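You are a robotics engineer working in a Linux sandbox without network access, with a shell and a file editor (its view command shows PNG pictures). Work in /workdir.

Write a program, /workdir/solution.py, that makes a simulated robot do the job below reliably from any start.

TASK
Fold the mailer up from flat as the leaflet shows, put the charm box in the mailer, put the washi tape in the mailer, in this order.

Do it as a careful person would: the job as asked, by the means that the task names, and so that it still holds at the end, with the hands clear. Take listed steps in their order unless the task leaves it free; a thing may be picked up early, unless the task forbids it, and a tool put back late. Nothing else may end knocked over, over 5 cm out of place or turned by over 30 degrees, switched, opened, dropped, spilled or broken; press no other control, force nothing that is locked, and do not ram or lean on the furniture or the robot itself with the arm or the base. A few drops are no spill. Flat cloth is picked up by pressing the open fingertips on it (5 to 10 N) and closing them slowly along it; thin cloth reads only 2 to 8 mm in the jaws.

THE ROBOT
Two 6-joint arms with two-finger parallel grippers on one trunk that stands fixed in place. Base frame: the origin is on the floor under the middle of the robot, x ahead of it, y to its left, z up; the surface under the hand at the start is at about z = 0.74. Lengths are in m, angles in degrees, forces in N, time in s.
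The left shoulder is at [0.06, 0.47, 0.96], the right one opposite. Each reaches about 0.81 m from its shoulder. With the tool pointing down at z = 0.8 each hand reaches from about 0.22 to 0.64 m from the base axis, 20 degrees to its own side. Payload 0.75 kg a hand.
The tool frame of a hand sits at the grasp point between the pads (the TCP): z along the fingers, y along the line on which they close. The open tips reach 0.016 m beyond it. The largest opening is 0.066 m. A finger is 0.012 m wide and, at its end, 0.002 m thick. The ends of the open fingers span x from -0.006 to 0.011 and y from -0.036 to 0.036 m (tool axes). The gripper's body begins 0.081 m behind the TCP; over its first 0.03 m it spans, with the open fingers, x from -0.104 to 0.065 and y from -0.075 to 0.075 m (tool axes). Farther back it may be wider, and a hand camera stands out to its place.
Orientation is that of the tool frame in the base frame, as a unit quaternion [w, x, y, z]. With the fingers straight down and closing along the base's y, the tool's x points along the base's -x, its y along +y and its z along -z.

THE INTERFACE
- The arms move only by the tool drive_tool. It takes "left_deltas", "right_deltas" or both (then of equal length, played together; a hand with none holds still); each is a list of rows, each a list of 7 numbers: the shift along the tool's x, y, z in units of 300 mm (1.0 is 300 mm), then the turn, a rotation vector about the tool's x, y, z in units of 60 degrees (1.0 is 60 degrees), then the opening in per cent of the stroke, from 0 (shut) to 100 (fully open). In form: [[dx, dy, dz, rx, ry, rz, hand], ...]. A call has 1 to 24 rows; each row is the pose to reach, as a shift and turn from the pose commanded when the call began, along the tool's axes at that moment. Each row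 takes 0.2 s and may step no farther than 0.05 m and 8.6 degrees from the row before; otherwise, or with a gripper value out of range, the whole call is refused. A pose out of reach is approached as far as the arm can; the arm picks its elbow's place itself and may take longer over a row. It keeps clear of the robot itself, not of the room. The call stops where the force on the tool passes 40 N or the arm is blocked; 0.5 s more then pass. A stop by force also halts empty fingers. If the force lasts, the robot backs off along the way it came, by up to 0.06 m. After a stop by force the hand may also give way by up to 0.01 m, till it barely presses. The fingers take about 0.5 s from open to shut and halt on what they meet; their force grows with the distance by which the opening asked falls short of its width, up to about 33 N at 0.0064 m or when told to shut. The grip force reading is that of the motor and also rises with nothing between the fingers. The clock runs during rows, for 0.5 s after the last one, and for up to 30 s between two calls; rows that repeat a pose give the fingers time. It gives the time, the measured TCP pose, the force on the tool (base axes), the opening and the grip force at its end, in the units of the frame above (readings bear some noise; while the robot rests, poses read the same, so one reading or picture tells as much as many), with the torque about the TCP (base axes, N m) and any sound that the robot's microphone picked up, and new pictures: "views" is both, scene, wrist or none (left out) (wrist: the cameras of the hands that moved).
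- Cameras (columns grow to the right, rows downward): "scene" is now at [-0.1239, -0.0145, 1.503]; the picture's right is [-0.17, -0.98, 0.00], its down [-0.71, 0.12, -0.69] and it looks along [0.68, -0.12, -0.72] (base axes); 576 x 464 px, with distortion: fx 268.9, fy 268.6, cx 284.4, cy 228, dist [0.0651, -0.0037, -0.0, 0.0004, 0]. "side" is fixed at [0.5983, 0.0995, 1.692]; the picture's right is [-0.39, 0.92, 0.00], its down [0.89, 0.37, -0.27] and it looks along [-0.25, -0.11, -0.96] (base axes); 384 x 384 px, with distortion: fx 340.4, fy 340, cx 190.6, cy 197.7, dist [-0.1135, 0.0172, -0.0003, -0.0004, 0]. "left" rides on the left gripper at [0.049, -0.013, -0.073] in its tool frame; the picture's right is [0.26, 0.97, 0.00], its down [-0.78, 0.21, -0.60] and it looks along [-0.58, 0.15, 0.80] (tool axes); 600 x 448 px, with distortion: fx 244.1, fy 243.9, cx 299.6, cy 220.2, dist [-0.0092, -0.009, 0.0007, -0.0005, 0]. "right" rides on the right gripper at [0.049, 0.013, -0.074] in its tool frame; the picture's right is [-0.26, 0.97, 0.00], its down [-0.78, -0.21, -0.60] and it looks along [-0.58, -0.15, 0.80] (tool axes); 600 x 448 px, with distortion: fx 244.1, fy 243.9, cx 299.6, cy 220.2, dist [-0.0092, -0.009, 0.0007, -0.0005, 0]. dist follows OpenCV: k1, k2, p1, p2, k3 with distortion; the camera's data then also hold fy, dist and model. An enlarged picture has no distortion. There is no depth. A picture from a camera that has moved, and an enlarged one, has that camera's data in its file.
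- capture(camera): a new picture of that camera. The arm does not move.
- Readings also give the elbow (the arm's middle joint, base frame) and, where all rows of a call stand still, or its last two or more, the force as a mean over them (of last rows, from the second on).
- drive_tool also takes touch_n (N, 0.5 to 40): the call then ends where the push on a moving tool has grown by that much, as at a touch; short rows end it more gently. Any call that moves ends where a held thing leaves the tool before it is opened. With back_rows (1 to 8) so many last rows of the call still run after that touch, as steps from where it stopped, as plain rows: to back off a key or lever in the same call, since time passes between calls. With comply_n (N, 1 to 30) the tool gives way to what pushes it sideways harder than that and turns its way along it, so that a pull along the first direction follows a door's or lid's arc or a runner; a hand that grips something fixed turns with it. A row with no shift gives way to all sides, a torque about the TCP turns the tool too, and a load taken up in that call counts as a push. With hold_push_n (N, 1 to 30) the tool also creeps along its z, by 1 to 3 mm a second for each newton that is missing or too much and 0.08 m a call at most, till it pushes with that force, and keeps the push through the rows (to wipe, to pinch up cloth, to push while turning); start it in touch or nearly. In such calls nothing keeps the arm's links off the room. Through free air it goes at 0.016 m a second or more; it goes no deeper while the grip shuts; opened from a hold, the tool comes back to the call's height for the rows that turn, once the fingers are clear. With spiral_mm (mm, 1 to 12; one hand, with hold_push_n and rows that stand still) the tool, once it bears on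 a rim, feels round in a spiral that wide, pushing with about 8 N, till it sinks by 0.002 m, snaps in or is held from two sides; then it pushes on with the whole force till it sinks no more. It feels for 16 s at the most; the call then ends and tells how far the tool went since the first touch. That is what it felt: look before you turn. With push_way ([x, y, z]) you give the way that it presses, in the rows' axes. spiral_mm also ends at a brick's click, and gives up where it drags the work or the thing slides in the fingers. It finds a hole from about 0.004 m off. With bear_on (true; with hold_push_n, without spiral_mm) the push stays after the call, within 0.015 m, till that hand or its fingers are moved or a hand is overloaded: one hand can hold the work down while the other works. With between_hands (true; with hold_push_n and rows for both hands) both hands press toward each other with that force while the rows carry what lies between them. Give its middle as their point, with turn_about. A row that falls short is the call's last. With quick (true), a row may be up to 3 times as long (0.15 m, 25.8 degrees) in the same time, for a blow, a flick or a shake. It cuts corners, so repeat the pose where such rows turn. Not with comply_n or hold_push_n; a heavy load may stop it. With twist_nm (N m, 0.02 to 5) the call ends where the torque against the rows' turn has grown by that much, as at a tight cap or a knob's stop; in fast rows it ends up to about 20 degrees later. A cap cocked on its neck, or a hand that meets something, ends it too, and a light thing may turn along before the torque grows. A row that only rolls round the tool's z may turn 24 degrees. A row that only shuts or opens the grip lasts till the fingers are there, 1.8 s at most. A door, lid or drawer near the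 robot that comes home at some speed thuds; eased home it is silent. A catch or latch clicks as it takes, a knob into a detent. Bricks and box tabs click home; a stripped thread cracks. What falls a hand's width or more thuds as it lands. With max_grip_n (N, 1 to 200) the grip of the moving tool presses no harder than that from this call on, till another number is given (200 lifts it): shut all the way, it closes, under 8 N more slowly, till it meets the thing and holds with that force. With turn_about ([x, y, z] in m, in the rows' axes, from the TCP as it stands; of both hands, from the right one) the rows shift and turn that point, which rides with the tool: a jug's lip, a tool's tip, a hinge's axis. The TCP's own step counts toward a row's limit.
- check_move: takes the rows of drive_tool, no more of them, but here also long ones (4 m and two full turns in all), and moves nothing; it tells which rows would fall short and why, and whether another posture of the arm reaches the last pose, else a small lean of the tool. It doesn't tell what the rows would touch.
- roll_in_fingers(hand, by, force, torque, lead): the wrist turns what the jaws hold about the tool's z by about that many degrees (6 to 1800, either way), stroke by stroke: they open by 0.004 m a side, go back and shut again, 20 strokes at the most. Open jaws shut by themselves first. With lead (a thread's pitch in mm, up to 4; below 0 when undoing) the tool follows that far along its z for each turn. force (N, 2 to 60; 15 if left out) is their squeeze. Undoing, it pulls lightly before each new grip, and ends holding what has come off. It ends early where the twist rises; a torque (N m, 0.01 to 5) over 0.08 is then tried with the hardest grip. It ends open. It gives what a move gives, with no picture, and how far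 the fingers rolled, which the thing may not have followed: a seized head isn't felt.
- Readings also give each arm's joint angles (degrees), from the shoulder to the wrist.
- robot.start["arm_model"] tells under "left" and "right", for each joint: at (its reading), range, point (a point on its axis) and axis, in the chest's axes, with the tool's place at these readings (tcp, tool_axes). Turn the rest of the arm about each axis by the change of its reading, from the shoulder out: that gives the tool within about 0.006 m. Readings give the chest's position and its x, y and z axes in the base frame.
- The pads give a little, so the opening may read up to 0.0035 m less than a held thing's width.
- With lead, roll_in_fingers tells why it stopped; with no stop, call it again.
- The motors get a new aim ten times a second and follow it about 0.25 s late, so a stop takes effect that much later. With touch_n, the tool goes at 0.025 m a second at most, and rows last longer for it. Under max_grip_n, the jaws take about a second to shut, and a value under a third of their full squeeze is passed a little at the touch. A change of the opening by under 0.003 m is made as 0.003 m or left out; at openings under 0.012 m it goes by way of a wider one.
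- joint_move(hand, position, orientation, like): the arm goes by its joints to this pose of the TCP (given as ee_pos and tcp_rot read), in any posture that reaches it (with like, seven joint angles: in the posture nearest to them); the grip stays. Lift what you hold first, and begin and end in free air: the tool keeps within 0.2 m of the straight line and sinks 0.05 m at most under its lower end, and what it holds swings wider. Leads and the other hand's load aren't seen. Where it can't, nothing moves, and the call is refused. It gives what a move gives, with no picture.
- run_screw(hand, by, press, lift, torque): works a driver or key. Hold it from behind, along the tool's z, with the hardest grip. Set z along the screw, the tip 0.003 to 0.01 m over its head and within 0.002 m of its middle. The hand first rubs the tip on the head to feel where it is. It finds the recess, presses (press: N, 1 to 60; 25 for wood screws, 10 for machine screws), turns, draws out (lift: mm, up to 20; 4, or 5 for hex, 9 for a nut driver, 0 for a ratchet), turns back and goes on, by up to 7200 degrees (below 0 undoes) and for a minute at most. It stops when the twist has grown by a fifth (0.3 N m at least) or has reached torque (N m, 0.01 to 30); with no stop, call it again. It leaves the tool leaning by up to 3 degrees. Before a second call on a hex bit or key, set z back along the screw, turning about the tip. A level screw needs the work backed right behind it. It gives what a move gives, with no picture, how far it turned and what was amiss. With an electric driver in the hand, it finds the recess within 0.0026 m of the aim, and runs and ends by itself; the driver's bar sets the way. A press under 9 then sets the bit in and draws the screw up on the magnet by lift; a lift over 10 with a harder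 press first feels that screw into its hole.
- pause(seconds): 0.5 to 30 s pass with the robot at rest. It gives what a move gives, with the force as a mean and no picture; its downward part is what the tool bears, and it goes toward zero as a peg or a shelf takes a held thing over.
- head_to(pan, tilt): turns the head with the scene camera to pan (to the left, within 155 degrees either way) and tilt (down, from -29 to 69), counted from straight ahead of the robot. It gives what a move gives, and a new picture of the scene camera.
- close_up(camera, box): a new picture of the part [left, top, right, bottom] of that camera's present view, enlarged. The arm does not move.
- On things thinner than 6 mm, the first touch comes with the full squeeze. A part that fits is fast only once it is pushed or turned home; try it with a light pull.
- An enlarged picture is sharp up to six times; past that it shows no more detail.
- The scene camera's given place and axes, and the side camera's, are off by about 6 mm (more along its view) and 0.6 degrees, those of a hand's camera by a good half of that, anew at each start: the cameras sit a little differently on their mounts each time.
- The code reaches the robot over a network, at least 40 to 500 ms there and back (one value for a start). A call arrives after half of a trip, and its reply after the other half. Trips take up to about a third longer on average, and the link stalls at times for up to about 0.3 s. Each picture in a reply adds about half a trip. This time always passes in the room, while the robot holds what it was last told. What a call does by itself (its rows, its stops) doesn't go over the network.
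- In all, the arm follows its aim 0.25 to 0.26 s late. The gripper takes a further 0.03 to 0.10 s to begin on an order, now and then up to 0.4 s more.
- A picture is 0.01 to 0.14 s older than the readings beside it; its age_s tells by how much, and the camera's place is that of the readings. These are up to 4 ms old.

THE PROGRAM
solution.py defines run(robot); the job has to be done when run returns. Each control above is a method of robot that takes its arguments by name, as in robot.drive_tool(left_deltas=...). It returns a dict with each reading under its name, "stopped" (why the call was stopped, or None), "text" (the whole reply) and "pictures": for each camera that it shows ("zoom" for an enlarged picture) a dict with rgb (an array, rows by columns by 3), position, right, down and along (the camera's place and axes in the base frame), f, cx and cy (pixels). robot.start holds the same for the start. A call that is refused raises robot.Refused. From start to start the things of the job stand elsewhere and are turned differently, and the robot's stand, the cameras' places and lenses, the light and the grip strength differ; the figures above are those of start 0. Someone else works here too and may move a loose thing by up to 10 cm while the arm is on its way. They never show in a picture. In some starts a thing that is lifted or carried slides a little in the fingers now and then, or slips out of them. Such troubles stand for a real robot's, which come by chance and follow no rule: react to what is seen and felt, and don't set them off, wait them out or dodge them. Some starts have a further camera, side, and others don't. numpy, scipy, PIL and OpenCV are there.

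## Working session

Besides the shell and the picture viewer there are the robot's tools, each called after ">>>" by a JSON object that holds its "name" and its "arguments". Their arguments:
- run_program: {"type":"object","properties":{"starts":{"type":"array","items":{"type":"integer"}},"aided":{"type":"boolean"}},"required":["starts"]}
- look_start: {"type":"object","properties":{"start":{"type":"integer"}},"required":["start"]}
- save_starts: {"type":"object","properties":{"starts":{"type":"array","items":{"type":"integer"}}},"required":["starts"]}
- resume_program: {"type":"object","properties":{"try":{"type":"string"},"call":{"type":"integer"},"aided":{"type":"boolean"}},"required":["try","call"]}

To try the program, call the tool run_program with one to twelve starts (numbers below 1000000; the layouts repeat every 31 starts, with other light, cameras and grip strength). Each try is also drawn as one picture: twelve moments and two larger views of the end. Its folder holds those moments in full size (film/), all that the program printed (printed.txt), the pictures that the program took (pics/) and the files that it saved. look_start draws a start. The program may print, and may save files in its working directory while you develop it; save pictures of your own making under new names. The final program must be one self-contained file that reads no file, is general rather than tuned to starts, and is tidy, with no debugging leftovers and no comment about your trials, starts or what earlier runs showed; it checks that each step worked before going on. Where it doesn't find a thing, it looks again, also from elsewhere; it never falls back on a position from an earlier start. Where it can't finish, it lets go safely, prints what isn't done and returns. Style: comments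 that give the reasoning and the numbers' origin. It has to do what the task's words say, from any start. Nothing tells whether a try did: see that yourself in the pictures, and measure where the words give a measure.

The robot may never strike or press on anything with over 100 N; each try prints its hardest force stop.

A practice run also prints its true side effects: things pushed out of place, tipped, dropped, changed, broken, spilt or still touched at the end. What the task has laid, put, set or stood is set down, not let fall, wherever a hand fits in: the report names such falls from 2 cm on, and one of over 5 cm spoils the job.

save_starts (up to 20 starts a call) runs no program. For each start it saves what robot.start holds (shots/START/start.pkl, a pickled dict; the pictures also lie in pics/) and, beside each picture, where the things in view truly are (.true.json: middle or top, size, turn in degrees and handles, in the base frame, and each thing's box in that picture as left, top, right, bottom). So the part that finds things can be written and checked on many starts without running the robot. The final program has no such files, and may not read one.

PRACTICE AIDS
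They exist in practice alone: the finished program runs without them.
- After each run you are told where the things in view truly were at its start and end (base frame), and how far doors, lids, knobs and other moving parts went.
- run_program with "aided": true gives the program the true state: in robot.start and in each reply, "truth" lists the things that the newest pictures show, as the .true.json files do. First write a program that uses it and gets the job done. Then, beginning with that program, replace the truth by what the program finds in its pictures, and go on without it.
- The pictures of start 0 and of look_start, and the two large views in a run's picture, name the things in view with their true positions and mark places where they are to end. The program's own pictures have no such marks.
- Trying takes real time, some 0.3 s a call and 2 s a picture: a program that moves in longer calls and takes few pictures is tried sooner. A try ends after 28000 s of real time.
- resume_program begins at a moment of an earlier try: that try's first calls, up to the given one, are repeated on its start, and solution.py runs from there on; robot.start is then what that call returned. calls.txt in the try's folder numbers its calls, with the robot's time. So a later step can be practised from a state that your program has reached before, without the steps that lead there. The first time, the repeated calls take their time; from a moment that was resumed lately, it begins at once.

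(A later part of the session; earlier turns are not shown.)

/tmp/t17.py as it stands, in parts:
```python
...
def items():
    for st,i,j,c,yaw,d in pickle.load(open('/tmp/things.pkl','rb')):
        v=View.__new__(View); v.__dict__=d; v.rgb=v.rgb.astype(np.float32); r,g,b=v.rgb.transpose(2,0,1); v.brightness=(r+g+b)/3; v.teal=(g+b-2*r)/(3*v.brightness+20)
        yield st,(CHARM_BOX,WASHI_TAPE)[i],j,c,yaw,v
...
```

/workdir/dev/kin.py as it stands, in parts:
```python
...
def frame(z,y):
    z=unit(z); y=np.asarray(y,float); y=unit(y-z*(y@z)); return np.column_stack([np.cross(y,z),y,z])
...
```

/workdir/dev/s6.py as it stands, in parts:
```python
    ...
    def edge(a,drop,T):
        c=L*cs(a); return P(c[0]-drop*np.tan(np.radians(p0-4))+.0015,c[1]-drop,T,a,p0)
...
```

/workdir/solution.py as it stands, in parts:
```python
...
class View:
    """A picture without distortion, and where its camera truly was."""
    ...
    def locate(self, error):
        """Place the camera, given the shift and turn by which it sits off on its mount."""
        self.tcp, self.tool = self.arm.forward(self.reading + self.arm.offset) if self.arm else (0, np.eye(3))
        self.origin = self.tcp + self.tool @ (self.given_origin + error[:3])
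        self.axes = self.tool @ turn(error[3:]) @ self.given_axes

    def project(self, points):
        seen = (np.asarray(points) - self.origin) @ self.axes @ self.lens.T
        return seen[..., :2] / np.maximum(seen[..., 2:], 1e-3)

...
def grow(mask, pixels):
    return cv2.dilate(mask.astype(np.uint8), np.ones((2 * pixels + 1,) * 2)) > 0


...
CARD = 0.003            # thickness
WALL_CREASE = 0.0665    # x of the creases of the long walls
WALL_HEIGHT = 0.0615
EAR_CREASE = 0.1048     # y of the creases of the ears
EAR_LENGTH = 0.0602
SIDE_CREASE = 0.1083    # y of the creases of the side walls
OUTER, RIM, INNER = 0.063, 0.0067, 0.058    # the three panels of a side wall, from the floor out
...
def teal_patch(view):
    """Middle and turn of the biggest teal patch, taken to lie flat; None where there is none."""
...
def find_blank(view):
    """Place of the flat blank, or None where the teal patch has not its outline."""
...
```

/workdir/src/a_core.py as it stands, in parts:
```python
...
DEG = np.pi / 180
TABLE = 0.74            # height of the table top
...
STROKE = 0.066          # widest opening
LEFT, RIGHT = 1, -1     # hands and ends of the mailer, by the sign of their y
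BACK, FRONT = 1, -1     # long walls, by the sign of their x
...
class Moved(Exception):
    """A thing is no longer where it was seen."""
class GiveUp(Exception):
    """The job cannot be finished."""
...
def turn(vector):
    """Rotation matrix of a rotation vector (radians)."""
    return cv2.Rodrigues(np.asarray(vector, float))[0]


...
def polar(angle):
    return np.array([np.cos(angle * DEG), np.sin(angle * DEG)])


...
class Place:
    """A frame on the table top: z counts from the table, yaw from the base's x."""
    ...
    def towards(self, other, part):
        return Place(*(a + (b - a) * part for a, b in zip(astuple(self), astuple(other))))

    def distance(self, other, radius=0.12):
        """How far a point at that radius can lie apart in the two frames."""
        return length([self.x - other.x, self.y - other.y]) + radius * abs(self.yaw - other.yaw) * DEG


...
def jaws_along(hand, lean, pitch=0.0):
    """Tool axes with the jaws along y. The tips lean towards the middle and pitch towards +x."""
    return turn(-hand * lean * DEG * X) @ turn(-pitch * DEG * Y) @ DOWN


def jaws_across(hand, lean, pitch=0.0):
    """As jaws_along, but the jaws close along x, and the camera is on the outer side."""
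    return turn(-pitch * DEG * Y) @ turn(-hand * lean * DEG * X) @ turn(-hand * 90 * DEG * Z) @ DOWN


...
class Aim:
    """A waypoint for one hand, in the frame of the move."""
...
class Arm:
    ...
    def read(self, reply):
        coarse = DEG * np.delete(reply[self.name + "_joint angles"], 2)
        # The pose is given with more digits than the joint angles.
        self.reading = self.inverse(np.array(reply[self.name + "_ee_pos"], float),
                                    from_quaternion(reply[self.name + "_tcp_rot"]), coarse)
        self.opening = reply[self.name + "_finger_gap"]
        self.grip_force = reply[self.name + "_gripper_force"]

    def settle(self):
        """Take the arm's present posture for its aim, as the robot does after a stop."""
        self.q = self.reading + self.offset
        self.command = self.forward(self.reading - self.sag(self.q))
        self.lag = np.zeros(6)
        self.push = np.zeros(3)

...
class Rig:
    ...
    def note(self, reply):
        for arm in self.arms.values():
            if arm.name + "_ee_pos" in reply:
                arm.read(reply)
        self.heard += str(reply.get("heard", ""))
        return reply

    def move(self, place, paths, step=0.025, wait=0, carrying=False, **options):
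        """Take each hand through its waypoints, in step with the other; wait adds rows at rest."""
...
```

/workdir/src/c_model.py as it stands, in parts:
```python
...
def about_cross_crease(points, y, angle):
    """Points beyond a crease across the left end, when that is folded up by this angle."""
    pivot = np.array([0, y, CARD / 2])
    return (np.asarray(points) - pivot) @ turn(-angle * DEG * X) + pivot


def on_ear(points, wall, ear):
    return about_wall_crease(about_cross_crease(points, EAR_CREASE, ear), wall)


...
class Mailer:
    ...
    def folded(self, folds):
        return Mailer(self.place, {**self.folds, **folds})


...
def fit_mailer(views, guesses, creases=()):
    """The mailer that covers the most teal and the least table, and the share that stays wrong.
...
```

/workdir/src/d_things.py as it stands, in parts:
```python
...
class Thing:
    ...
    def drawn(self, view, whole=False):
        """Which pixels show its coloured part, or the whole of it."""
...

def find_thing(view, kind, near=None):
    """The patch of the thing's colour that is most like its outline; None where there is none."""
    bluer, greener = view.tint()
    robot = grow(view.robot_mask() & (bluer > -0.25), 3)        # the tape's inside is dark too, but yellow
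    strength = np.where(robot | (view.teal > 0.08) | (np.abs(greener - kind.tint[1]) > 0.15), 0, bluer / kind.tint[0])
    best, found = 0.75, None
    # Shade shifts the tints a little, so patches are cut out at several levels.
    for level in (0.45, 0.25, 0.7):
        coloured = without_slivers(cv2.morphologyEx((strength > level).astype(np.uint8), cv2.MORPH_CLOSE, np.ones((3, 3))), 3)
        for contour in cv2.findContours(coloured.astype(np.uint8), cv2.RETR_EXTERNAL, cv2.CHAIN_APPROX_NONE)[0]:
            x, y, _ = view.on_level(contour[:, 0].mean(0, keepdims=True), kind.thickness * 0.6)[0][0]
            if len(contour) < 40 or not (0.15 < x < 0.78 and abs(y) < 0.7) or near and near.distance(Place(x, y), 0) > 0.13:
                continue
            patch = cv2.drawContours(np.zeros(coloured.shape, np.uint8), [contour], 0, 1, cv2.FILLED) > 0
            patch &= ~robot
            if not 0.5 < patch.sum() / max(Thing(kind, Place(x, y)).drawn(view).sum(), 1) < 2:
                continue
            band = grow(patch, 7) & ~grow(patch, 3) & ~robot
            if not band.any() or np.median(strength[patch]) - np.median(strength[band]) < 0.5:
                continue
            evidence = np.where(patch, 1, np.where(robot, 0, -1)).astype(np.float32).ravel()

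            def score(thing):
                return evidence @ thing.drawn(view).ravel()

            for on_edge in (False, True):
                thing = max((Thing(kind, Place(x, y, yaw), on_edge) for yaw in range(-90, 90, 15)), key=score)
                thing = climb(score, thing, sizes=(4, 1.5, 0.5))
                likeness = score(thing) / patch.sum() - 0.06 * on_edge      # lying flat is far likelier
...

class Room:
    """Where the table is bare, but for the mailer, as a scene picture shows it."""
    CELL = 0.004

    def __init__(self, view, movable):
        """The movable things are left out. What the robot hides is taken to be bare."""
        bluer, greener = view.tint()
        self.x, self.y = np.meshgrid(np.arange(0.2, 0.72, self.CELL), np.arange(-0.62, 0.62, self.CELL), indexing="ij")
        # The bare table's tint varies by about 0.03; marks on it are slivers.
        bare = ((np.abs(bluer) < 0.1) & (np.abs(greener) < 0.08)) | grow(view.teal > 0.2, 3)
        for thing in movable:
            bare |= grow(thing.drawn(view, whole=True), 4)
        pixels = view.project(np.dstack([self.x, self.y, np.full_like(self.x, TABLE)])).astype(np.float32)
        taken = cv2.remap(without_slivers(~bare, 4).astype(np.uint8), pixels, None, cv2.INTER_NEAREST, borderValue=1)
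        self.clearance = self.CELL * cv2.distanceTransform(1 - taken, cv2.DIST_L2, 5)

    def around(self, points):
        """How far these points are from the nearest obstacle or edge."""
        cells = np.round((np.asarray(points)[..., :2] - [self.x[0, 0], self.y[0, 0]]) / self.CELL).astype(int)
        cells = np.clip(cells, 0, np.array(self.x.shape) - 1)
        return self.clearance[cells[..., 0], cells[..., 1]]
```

```bash
cd /workdir; export OMP_NUM_THREADS=1; python3 - <<'E'
s=open('src/d_things.py').read()
s=s.replace('''            band = grow(patch, 7) & ~grow(patch, 3) & ~robot
            if not band.any() or np.median(strength[patch]) - np.median(strength[band]) < 0.5:
                continue
''','''            # It must stand out from what is round it, and that must be table or mailer.
            band = grow(patch, 8) & ~grow(patch, 4)
            if ground[band].mean() < 0.4 or np.median(strength[patch]) - np.median(strength[band & ground]) < 0.5:
                continue
''').replace('''    best, found = 0.75, None
''','''    ground = bare_or_card(view, bluer, greener) & ~robot
    best, found = 0.75, None
''').replace('''def find_thing(''','''def bare_or_card(view, bluer, greener):
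    """The bare table's tint varies by about 0.03, in shade by twice that."""
    return ((np.abs(bluer) < 0.1) & (np.abs(greener) < 0.08)) | grow(view.teal > 0.2, 3)


def find_thing(''')
a=s.index("class Room:")
s=s[:a]+'''class Room:
    """Where the table is bare, but for the mailer and the movable things, in a scene picture."""
    CELL = 0.004

    def __init__(self, view, movable):
        bare = bare_or_card(view, *view.tint())
        for thing in movable:
            bare |= grow(thing.drawn(view, whole=True), 4)
        self.x, self.y = np.meshgrid(np.arange(0.2, 0.72, self.CELL), np.arange(-0.62, 0.62, self.CELL), indexing="ij")
        pixels = view.project(np.dstack([self.x, self.y, np.full_like(self.x, TABLE)])).astype(np.float32)
        # Slivers are marks on the table. What is out of view counts as taken.
        taken = cv2.remap(without_slivers(~bare, 4).astype(np.uint8), pixels, None, cv2.INTER_NEAREST, borderValue=1)
        self.clearance = self.CELL * cv2.distanceTransform(1 - taken, cv2.DIST_L2, 5)

    def around(self, points):
        """How far these points are from the nearest obstacle or edge."""
        cells = np.round((np.asarray(points)[..., :2] - [self.x[0, 0], self.y[0, 0]]) / self.CELL).astype(int)
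        cells = np.clip(cells, 0, np.array(self.x.shape) - 1)
        return self.clearance[cells[..., 0], cells[..., 1]]
'''
open('src/d_things.py','w').write(s)

open('src/e_eyes.py','w').write('''

# ---------------------------------------------------------------- looking

BASE = Place()
HOVER = 0.1     # fingertips at this height pass over standing walls
# Postures for the calibration pictures, spread like those of the folds: the fingertips' x and
# outward y from the blank's middle, their height, and the hand's turn. Inner and outer ones
# alternate, so that with the right hand one step ahead the two stay apart.
SURVEY = [(-0.05, 0.21, 0.16, jaws_along, 25, 0), (-0.06, 0.12, 0.10, jaws_along, 10, 10),
          (-0.07, 0.21, 0.10, jaws_along, 40, 5), (-0.02, 0.10, 0.09, jaws_along, 35, 5),
          (-0.07, 0.22, 0.09, jaws_along, 5, 0), (0.03, 0.14, 0.10, jaws_along, 45, -10),
          (0.04, 0.21, 0.09, jaws_across, 0, 10), (0.06, 0.13, 0.10, jaws_across, 25, -12),
          (0.00, 0.20, 0.18, jaws_across, 5, 0), (0.00, 0.10, 0.09, jaws_across, 15, 0),
          (-0.06, 0.20, 0.10, jaws_across, 25, 8), (-0.04, 0.13, 0.12, jaws_across, 10, -10)]


class Eyes:
    """Takes the pictures, and keeps what they last showed of the mailer."""

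    def __init__(self, rig):
        self.rig = rig
        self.scene_error = np.zeros(6)
        self.mailer = None
        # The head stays like this from here on, so that one correction serves all its pictures.
        self.scene = View(rig.note(rig.robot.head_to(pan=0, tilt=55))["pictures"]["scene"], self.scene_error)

    def zoom(self, middle, half_x, half_y):
        """An enlarged scene picture of the table round that place."""
        corners = self.scene.project([(middle.x + x, middle.y + y, TABLE)
                                      for x in (-half_x, half_x) for y in (-half_y, half_y)])
        low, high = np.clip([corners.min(0), corners.max(0)], 0, self.scene.size - 1).astype(int)
        reply = self.rig.note(self.rig.robot.close_up(camera="scene", box=np.r_[low, high].tolist()))
        return View(reply["pictures"]["zoom"], self.scene_error)

    def from_hands(self, place, paths):
        """Move the hands and take their cameras' pictures there."""
        pictures = self.rig.move(place, paths, step=0.04, wait=1, views="wrist")["pictures"]
        return [View(pictures[arm.name], arm.mount, arm) for arm in map(self.rig.arms.get, paths)]

    def raise_hands(self, x=0.4, y=0.25):
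        """Both hands so high that the scene camera sees the table under them."""
        self.rig.move(BASE, {hand: [Aim((x, y * hand, 0.27), jaws_along(hand, 10), STROKE, swing=True)]
                             for hand in (LEFT, RIGHT)}, step=0.04)

    def overview(self):
        return self.zoom(Place(0.45, 0), 0.3, 0.5)

    def see_blank(self):
        """A scene picture of the flat blank, and its place."""
        for x, y in ((0.4, 0.25), (0.35, 0.45), (0.3, 0.2)):
            self.raise_hands(x, y)
            place = teal_patch(self.overview())
            view = place and self.zoom(place, 0.24, 0.3)
            place = view and find_blank(view)
            if place:
                return view, place
        raise GiveUp("no flat mailer is to be seen")

    def calibrate(self):
        """Correct arms and cameras by pictures of the blank, which must lie still meanwhile."""
        for _ in range(3):
            view, place = self.see_blank()
            middle = Place(np.clip(place.x, 0.42, 0.46), np.clip(place.y, -0.04, 0.04))
            pairs = []
            for i in range(len(SURVEY)):
                paths = {}
                for hand in (LEFT, RIGHT):
                    x, y, z, jaws, lean, pitch = SURVEY[(i + (hand == RIGHT)) % len(SURVEY)]
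                    paths[hand] = [Aim((x, y * hand, z), jaws(hand, lean, pitch), STROKE, swing=True)]
                pairs.append(self.from_hands(middle, paths))
            error, place, shares = calibrate(list(zip(*pairs)), view, place)
            if np.percentile(shares, 10) > 0.7:
                self.scene_error = error
                self.scene.locate(error)
                self.mailer = Mailer(place, dict.fromkeys(CREASES, 0.0))
                for arm in self.rig.arms.values():
                    arm.settle()
                return
            for arm in self.rig.arms.values():
                arm.offset, arm.mount = np.zeros(6), np.zeros(6)
        raise GiveUp("the pictures of the flat mailer do not agree")

    def look(self, outcomes=()):
        """Fit the mailer anew. Each outcome gives angles that the creases worked on may now have.

        From the head a lying and a standing long wall look much alike, so the hands look
        along the mailer from both ends as well.
        """
        creases = list(dict.fromkeys(crease for outcome in outcomes for crease in outcome))
        guesses = [self.mailer] + [self.mailer.folded(outcome) for outcome in outcomes]
        for attempt in range(4):
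            place = self.mailer.place
            station = Place(np.clip(place.x, 0.36, 0.52), np.clip(place.y, -0.1, 0.1), np.clip(place.yaw, -15, 15))
            views = self.from_hands(station, {
                hand: [Aim((0, 0.2 * hand, 0.14 + 0.02 * attempt), jaws_across(hand, 20, 10), swing=True)]
                for hand in (LEFT, RIGHT)})
            self.mailer, wrong = fit_mailer([self.zoom(place, 0.17, 0.27)] + views, guesses, creases)
            if wrong < 0.02 and self.mailer.place.distance(place) < 0.06:
                return
            guesses = [Mailer(self.mailer.place, guess.folds) for guess in guesses] + [self.mailer]
            if wrong >= 0.02:
                creases = list(CREASES)
        if wrong > 0.1:
            raise GiveUp("the mailer's shape cannot be made out")

    def confirm(self):
        """A last glance before the hands touch the mailer, as someone may have moved it."""
        place = self.mailer.place
        seen, _ = fit_mailer([self.zoom(place, 0.17, 0.27)], [self.mailer])
        if seen.place.distance(place) > 0.006:
            raise Moved("the mailer has been moved")

    def find(self, kind):
        """Search the table for a thing, with the hands in other places each time."""
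        for x, y in ((0.4, 0.25), (0.35, 0.45), (0.3, 0.2)):
            self.raise_hands(x, y)
            for middle, half_y in ((Place(0.45, 0), 0.5), (Place(0.45, 0.35), 0.3), (Place(0.45, -0.35), 0.3)):
                thing = find_thing(self.zoom(middle, 0.3, half_y), kind)
                thing = thing and find_thing(self.zoom(thing.place, 0.15, 0.2), kind, thing.place)
                if thing:
                    return thing
        for hand in (LEFT, RIGHT):
            for x, y in ((0.35, 0.4), (0.55, 0.4), (0.5, 0.1)):
                aim = Aim((x, y * hand, 0.18), jaws_along(hand, 15, 10), STROKE, swing=True)
                thing = find_thing(self.from_hands(BASE, {hand: [aim]})[0], kind)
                if thing:
                    return thing
            self.raise_hands()
        raise GiveUp(f"the {kind.name} is not to be seen")
''')

open('src/f_fold.py','w').write('''

# ---------------------------------------------------------------- folding

HOLD = 14           # presses the floor down firmly enough against any of the folds
HALF_OPEN = 0.034   # keeps the idle finger off the card while the other one works


def rest_after(peak):
    """A crease gives elastically for some 14 degrees and keeps about 0.62 of the rest."""
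    return 0.62 * (peak - 14)


def side_wall_point(outer, curl, along):
    """y and z of a point in the middle of the inner panel's card, so far from its crease."""
    rim = min(0.85 * curl, 97) if outer >= 90 else curl / 2     # the first crease gives first
    return [SIDE_CREASE, CARD / 2] + OUTER * polar(outer) + RIM * polar(outer + rim) + along * polar(outer + curl)


class Folder:
    """The single folds, in the mailer's frame. One hand works while the other holds the mailer down."""

    def __init__(self, rig, eyes):
        self.rig, self.eyes = rig, eyes
        self.hand = self.spot = self.holder_axes = None

    def held(self, z=CARD, press=HOLD, pull=(0, 0)):
        """An aim for the holder; pull meets the worker's push, so that the mailer stays put."""
        return Aim((*self.spot, z), self.holder_axes, push=(*pull, -press))

    def work(self, path, holder=None, **options):
        paths = {self.hand: path, -self.hand: holder} if holder else {self.hand: path}
        self.rig.move(self.eyes.mailer.place, paths, **options)
        return self.rig.arms[self.hand]

    def begin(self, hand, first, spot, lean):
        """Hover, make sure of the mailer, put the holder on its spot and the worker at its first aim."""
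        self.hand, self.spot, self.holder_axes = hand, (spot[0], -hand * spot[1]), jaws_along(-hand, lean, 5)
        x, y, z = first.tip
        self.work([replace(first, tip=(x, y, max(HOVER, z) + 0.01), swing=True)],
                  [replace(self.held(HOVER + 0.01, 0), swing=True)], step=0.04)
        self.eyes.confirm()
        self.work([replace(first, tip=(x, y, z + up)) for up in (0.04, 0.008, 0)],
                  [self.held(0.04, 0), self.held(0.011, 0), self.held(press=0), self.held()], step=0.02)

    def end(self):
        self.rig.move(self.eyes.mailer.place, {-self.hand: [self.held(press=0), self.held(HOVER + 0.02, 0)]}, step=0.03)

    def drag(self, goal):
        """Slide the mailer to that place, with the shut fingers of both hands on its flat side walls."""
        def both(z, press=0, swing=False):
            return {hand: [Aim((0, 0.15 * hand, z), jaws_across(hand, 20, 10), push=(0, 0, -press), swing=swing)]
                    for hand in (LEFT, RIGHT)}

        start = self.eyes.mailer.place
        self.rig.move(start, both(HOVER, swing=True), step=0.04)
        self.eyes.confirm()
        self.rig.move(start, both(0.02), step=0.03)
        self.rig.move(start, both(CARD + 0.001), step=0.008)
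        self.rig.move(start, both(CARD + 0.001, 5))
        # The soft arms trail by about 8 mm under the table's friction.
        beyond = start.towards(goal, 1 + 0.008 / max(start.distance(goal), 0.016))
        self.rig.move(beyond, both(CARD + 0.001, 5), step=0.01)
        self.rig.move(goal, {hand: path + both(HOVER)[hand] for hand, path in both(0.012).items()}, step=0.03)
        self.eyes.mailer = Mailer(goal, self.eyes.mailer.folds)

    def lift_by_edge(self, hand, edge, angles, spot, lean, grip):
        """Lift a panel that lies flat: the outer finger's pad pushes on its cut edge and takes it along.

        edge(angle) is where the edge is as the panel rises. The gripper's motor feels the push
        at about 0.6 of its size, and the push is raised till that reads grip.
        """
        def aim(angle, out=0.0, up=0.0, push=0.0, down=0.0):
            x, y, z = edge(angle)
            return Aim((x, hand * (y + out), z - CARD / 2 + up), jaws_along(hand, 25), HALF_OPEN, hand,
                       (0, -hand * push, -down))

        def against(push):
            return self.held(pull=(0, hand * push / 2))

        self.begin(hand, aim(0, 0.008), spot, lean)
        # The tip bears on the table, or it would ride up over the thin edge.
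        push = 4.5
        arm = self.work([aim(0, 0.008, down=3), aim(0, down=3), aim(0, push=push, down=3)],
                        [self.held(), self.held(), against(push)], step=0.005)
        while arm.grip_force < grip - 0.5 and push < 9:
            push += min(2, 0.9 * (grip - arm.grip_force))
            self.work([aim(0, push=push, down=3)], [against(push)])
        pushes = [push * min(1, 1.25 - angle / angles[-1]) for angle in angles]
        self.work([aim(angle, push=push) for angle, push in zip(angles, pushes)], [*map(against, pushes)],
                  step=0.012, wait=1)
        top = angles[-1]
        self.work([aim(0.75 * top, 0.009), aim(0.6 * top, 0.02), aim(0.6 * top, 0.025, 0.04), aim(0, 0.01, HOVER + 0.02)],
                  [self.held()])
        self.end()

    def lift_ear(self, side, attempt):
        """A long wall is too stiff to rise by its edge, so its left ear is raised as a handle."""
        self.lift_by_edge(LEFT, lambda angle: about_cross_crease((0.093, EAR_CREASE + EAR_LENGTH, CARD / 2),
                                                                 EAR_CREASE, angle) * [side, 1, 1],
                          (0, 2, 4, 6, 9, 12, 15, 18, 21, 24, 28, 32, 36, 40, 44), (0.093 * side, 0.05), 35,
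                          5.5 + 0.5 * attempt)
        return [{("ear", side, LEFT): rest_after(44)}]

    def crank_wall(self, side, attempt):
        """Pinch the raised ear at 45 degrees, where it is stiff, and lever the long wall up by it."""
        axes = jaws_along(LEFT, 45, -10 if side == BACK else 20)    # the pitch keeps the wrist in its range
        top = 58

        def under(y, z):
            return Aim((0.1 * side, y, z), axes, HALF_OPEN, LEFT)

        def gripping(angle, gap=CARD, along=0.028, lift=0.0):
            return Aim(on_ear((0.1, EAR_CREASE + along, CARD / 2), angle, 45) * [side, 1, 1],
                       turn(-side * angle * DEG * Y) @ axes, gap, 0,
                       (-side * lift * polar(angle)[1], 0, lift * polar(angle)[0]), squeeze=gap == CARD)

        self.begin(LEFT, under(0.182, 0.007), (-0.015 * side, 0.05), 35)
        self.work([under(0.155, 0.006), under(0.143, 0.007)], step=0.02)
        angle = 0
        if self.work([gripping(0)], step=0.008, wait=2).opening > 0.0008:       # the card reads 1.9 mm
            angle = rest_after(top) + 3
            self.work([gripping(a, lift=min(a / 3.5, 4)) for a in (7, 14, 25, 35, 45, top)] + [gripping(angle)], step=0.01)
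        self.work([gripping(angle, 0.04), gripping(angle, 0.04), gripping(angle, 0.04, 0.14)], step=0.02)
        self.end()
        return [{("wall", side): rest_after(top), ("ear", side, LEFT): 22}]

    def flatten_ear(self, side, attempt):
        """Press the ear back, or it would be folded under when its wall is pushed over."""
        wall = self.eyes.mailer.folds["wall", side]

        def on(ear, up=0.0, press=0.0):
            tip = on_ear((0.088, EAR_CREASE + 0.05, CARD), wall, ear) * [side, 1, 1] + Z * up
            return Aim(tip, jaws_along(LEFT, 10, 5), push=(0, 0, -press))

        self.begin(LEFT, on(self.eyes.mailer.folds["ear", side, LEFT], 0.006), (-0.015 * side, 0.05), 35)
        self.work([on(10), on(-3 - 2 * attempt, press=1.5), on(10), on(10, 0.09)], step=0.015)
        self.end()
        return [{("wall", side): wall - 7, ("ear", side, LEFT): 8}]

    def fold_wall(self, side, attempt):
        """Push the long wall over as far as it goes, about 160 degrees: it springs back upright."""
        rest = self.eyes.mailer.folds["wall", side]

        def at(x, z, pitch=0.0, push=0.0, angle=0.0):
            """The outer finger, measured from the crease, pushing square to a wall at that angle."""
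            return Aim((side * (WALL_CREASE + x), 0.04, CARD / 2 + z), jaws_across(LEFT, 25, -side * pitch), 0.045, side,
                       (-side * push * polar(angle)[1], 0, push * polar(angle)[0]))

        def on_edge(angle, below, push):    # the pad, pitched under the wall, slides on its edge
            x, z = WALL_HEIGHT * polar(angle)
            return at(x - below * np.tan(8 * DEG) + 0.001, max(z - below, 0.008), 12, push, angle)

        def on_face(angle, push, radius=0.05):
            return at(*(radius * polar(angle) + CARD / 2 * polar(angle - 90)), 0, push, angle + 10 * (angle > 90))

        over = [(88, 3.5), (102, 4), (112, 5.5), (122, 6), (135, 6, 0.052), (145, 9, 0.054), (152, 12, 0.054),
                (157, 15 + 2 * attempt, 0.054)]
        if rest < 65:
            path = [at(WALL_HEIGHT + 0.012, 0.008, 12), on_edge(rest, 0.019, 0)]
            path += [on_edge(*step) for step in ((40, 0.019, 1.5), (55, 0.018, 3), (70, 0.015, 3.3)) if step[0] > rest]
        else:
            path = [on_face(rest - 18, 0)]
        path += [on_face(*step) for step in over]
        self.begin(LEFT, path[0], (-0.015 * side, 0.05), 35)
        self.work(path, [self.held(pull=(-aim.push[0] / 2, 0)) for aim in path], step=0.012, wait=2)
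        self.work([on_face(150, 4, 0.054), on_face(130, 2.5), on_face(105, 1), on_face(85, 0), on_face(70, 0),
                   on_face(78, 0, 0.115)], [self.held()], step=0.02)
        self.end()
        # The ears are bent outwards on the way, as they meet the side walls.
        return [{("wall", side): 90, ("ear", side, LEFT): -38, ("ear", side, RIGHT): -38}]

    def tuck_ear(self, side, end, attempt):
        """Swing the ear in and pinch it flat against its wall: it springs back square to it."""
        rest = self.eyes.mailer.folds["ear", side, end]
        outer, inner = side * end, -side * end      # the fingers outside and inside the long wall

        def at(x, y, gap, finger, z=0.014, push=(0, 0)):
            return Aim((side * x, end * y, z), jaws_across(end, 30), gap, finger, (side * push[0], end * push[1], 0))

        def on(ear, gap, finger, radius, push=1.5):
            # The finger is 11 mm wide, so its near corner touches the ear.
            cos, sin = polar(ear)
            return at(WALL_CREASE - radius * sin + CARD / 2 * cos,
                      EAR_CREASE + radius * cos + CARD / 2 * sin + 0.0048 * np.clip(ear / 15, -1, 1),
                      gap, finger, push=(-push * cos, -push * sin))

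        behind = at(0.028, 0.155, STROKE, inner)
        if rest < 55:
            self.begin(end, at(0.122, 0.128, STROKE, outer), (0, 0.06), 10)
            self.work([on(-50, STROKE, outer, 0.038, 0), on(-30, STROKE, outer, 0.038), on(0, 0.055, outer, 0.038)]
                      + [on(ear, 0.045, outer, 0.038) for ear in (25, 50, 75, 95, 115)], step=0.015)
            self.work([on(90, 0.045, outer, 0.038, 0), on(55, 0.045, outer, 0.038, 0), at(0.04, 0.155, STROKE, outer, 0.085),
                       at(0.028, 0.155, STROKE, inner, 0.085), behind])
        else:
            self.begin(end, behind, (0, 0.06), 10)
        self.work([on(70, STROKE, inner, 0.042, 0)] + [on(ear, gap, inner, 0.042) for ear, gap in
                                                       ((95, STROKE), (120, 0.055), (140, 0.04), (155, 0.028))], step=0.015)
        self.work([replace(at(WALL_CREASE - CARD, 0.07, 0.008, 0), squeeze=True)], step=0.015, wait=2)
        self.work([at(WALL_CREASE - CARD, 0.07, 0.03, 0), on(140, 0.04, inner, 0.042, 0), on(115, STROKE, inner, 0.042, 0),
                   on(85, STROKE, inner, 0.042, 0), at(0.025, 0.125, STROKE, inner, HOVER)], step=0.02)
        self.end()
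        return [{("ear", side, end): 93}]

    def lift_side_wall(self, end, attempt):
        """Raise the side wall far enough for a finger to get under it. All its creases give alike."""
        self.lift_by_edge(end, lambda angle: (0, *side_wall_point(angle, 1.8 * angle, INNER)),
                          (0, 0.7, 1.4, 2, 3, 4, 5.5, 7, 9, 11, 13, 16, 19, 22, 25, 28), (0, 0.045), 14,
                          4.5 + 0.5 * attempt)
        return [{("side", end): 20, ("curl", end): 2}]

    def roll_side_wall(self, end, attempt):
        """Stand the side wall up, roll it over the ears, and pinch it shut so that the tabs meet their slots."""
        def on(outer, curl, along, lean, gap, push=0.0):
            """The inner finger on the outside of the inner panel."""
            normal = polar(outer + curl - 90)
            y, z = side_wall_point(outer, curl, along) + CARD / 2 * normal
            return Aim((0, end * y, z), jaws_along(end, lean), gap, -end, (0, -end * push * normal[0], -push * normal[1]))

        def under(y):
            return Aim((0, end * y, 0.012), jaws_along(end, 35))

        def astride(gap, z=0.017):
            return Aim((0, end * 0.104, z), jaws_along(end, 0), gap)

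        self.begin(end, under(0.252), (0, 0.045), 14)
        self.work([under(0.215)] + [on(outer, 20, 0.035, 35, 0, 1.2) for outer in (20, 35, 50, 65, 80)]
                  + [on(90, 25, 0.035, 35, 0, 1.2)], step=0.02)
        # The jaws open as the wall curls, so that the outer finger passes outside it.
        roll = [on(90, 50, 0.04, 30, 0.04, 3), on(90, 75, 0.045, 25, 0.05, 3), on(90, 100, 0.049, 18, 0.06, 1),
                on(90, 120, 0.05, 10, 0.054), on(90, 140, 0.05, 8, 0.046)]
        self.work(roll, step=0.012)
        # From here on the hand stands upright, where the holder is in its way.
        self.rig.move(self.eyes.mailer.place, {-end: [self.held(press=0), self.held(0.09, 0),
                                                      Aim((0, -end * 0.2, 0.13), jaws_along(-end, 20), swing=True)]}, step=0.03)
        self.work([on(90, 148, 0.05, 4, 0.04), on(90, 155, 0.05, 0, 0.032)], step=0.012)
        # Shut, the two walls and the ears between them read about 8.5 mm.
        if self.work([replace(astride(0.01), squeeze=True)], step=0.01, wait=3).opening < 0.0115:
            self.work([astride(0.016), astride(0.03), astride(0.04), astride(0.04, HOVER + 0.02)], step=0.03)
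        else:       # pulled straight up, the jaws would take the mailer along
            self.work([on(90, 155, 0.05, 0, 0.032)] + roll[::-1] + [on(70, 50, 0.06, 30, 0.05), on(45, 60, 0.11, 30, 0.05)])
        return [{("side", end): 90, ("curl", end): 180}, {("side", end): 47, ("curl", end): 100}]

    def seat_tabs(self, end, attempt):
        """Press on the rim till the tabs click home."""
        def on(x, z, press=0.0):
            return Aim((x, end * (SIDE_CREASE - RIM / 2), z), jaws_across(end, 5), push=(0, 0, -press))

        self.hand = end
        self.work([replace(on(0, HOVER), swing=True)], step=0.04)
        self.eyes.confirm()
        for x in (0.035, -0.035) if attempt else (0,):      # over each tab, if the middle did not do
            self.work([on(x, 0.078)])
            self.work([on(x, OUTER + CARD), on(x, OUTER + CARD, 10 + 3 * attempt)], step=0.004, wait=2)
            self.work([on(x, 0.078)])
        self.work([on(0, HOVER + 0.02)])
        return [{("side", end): 90, ("curl", end): 180}, {("side", end): 47, ("curl", end): 100}]
''')
E
```

```text
(no output)
```

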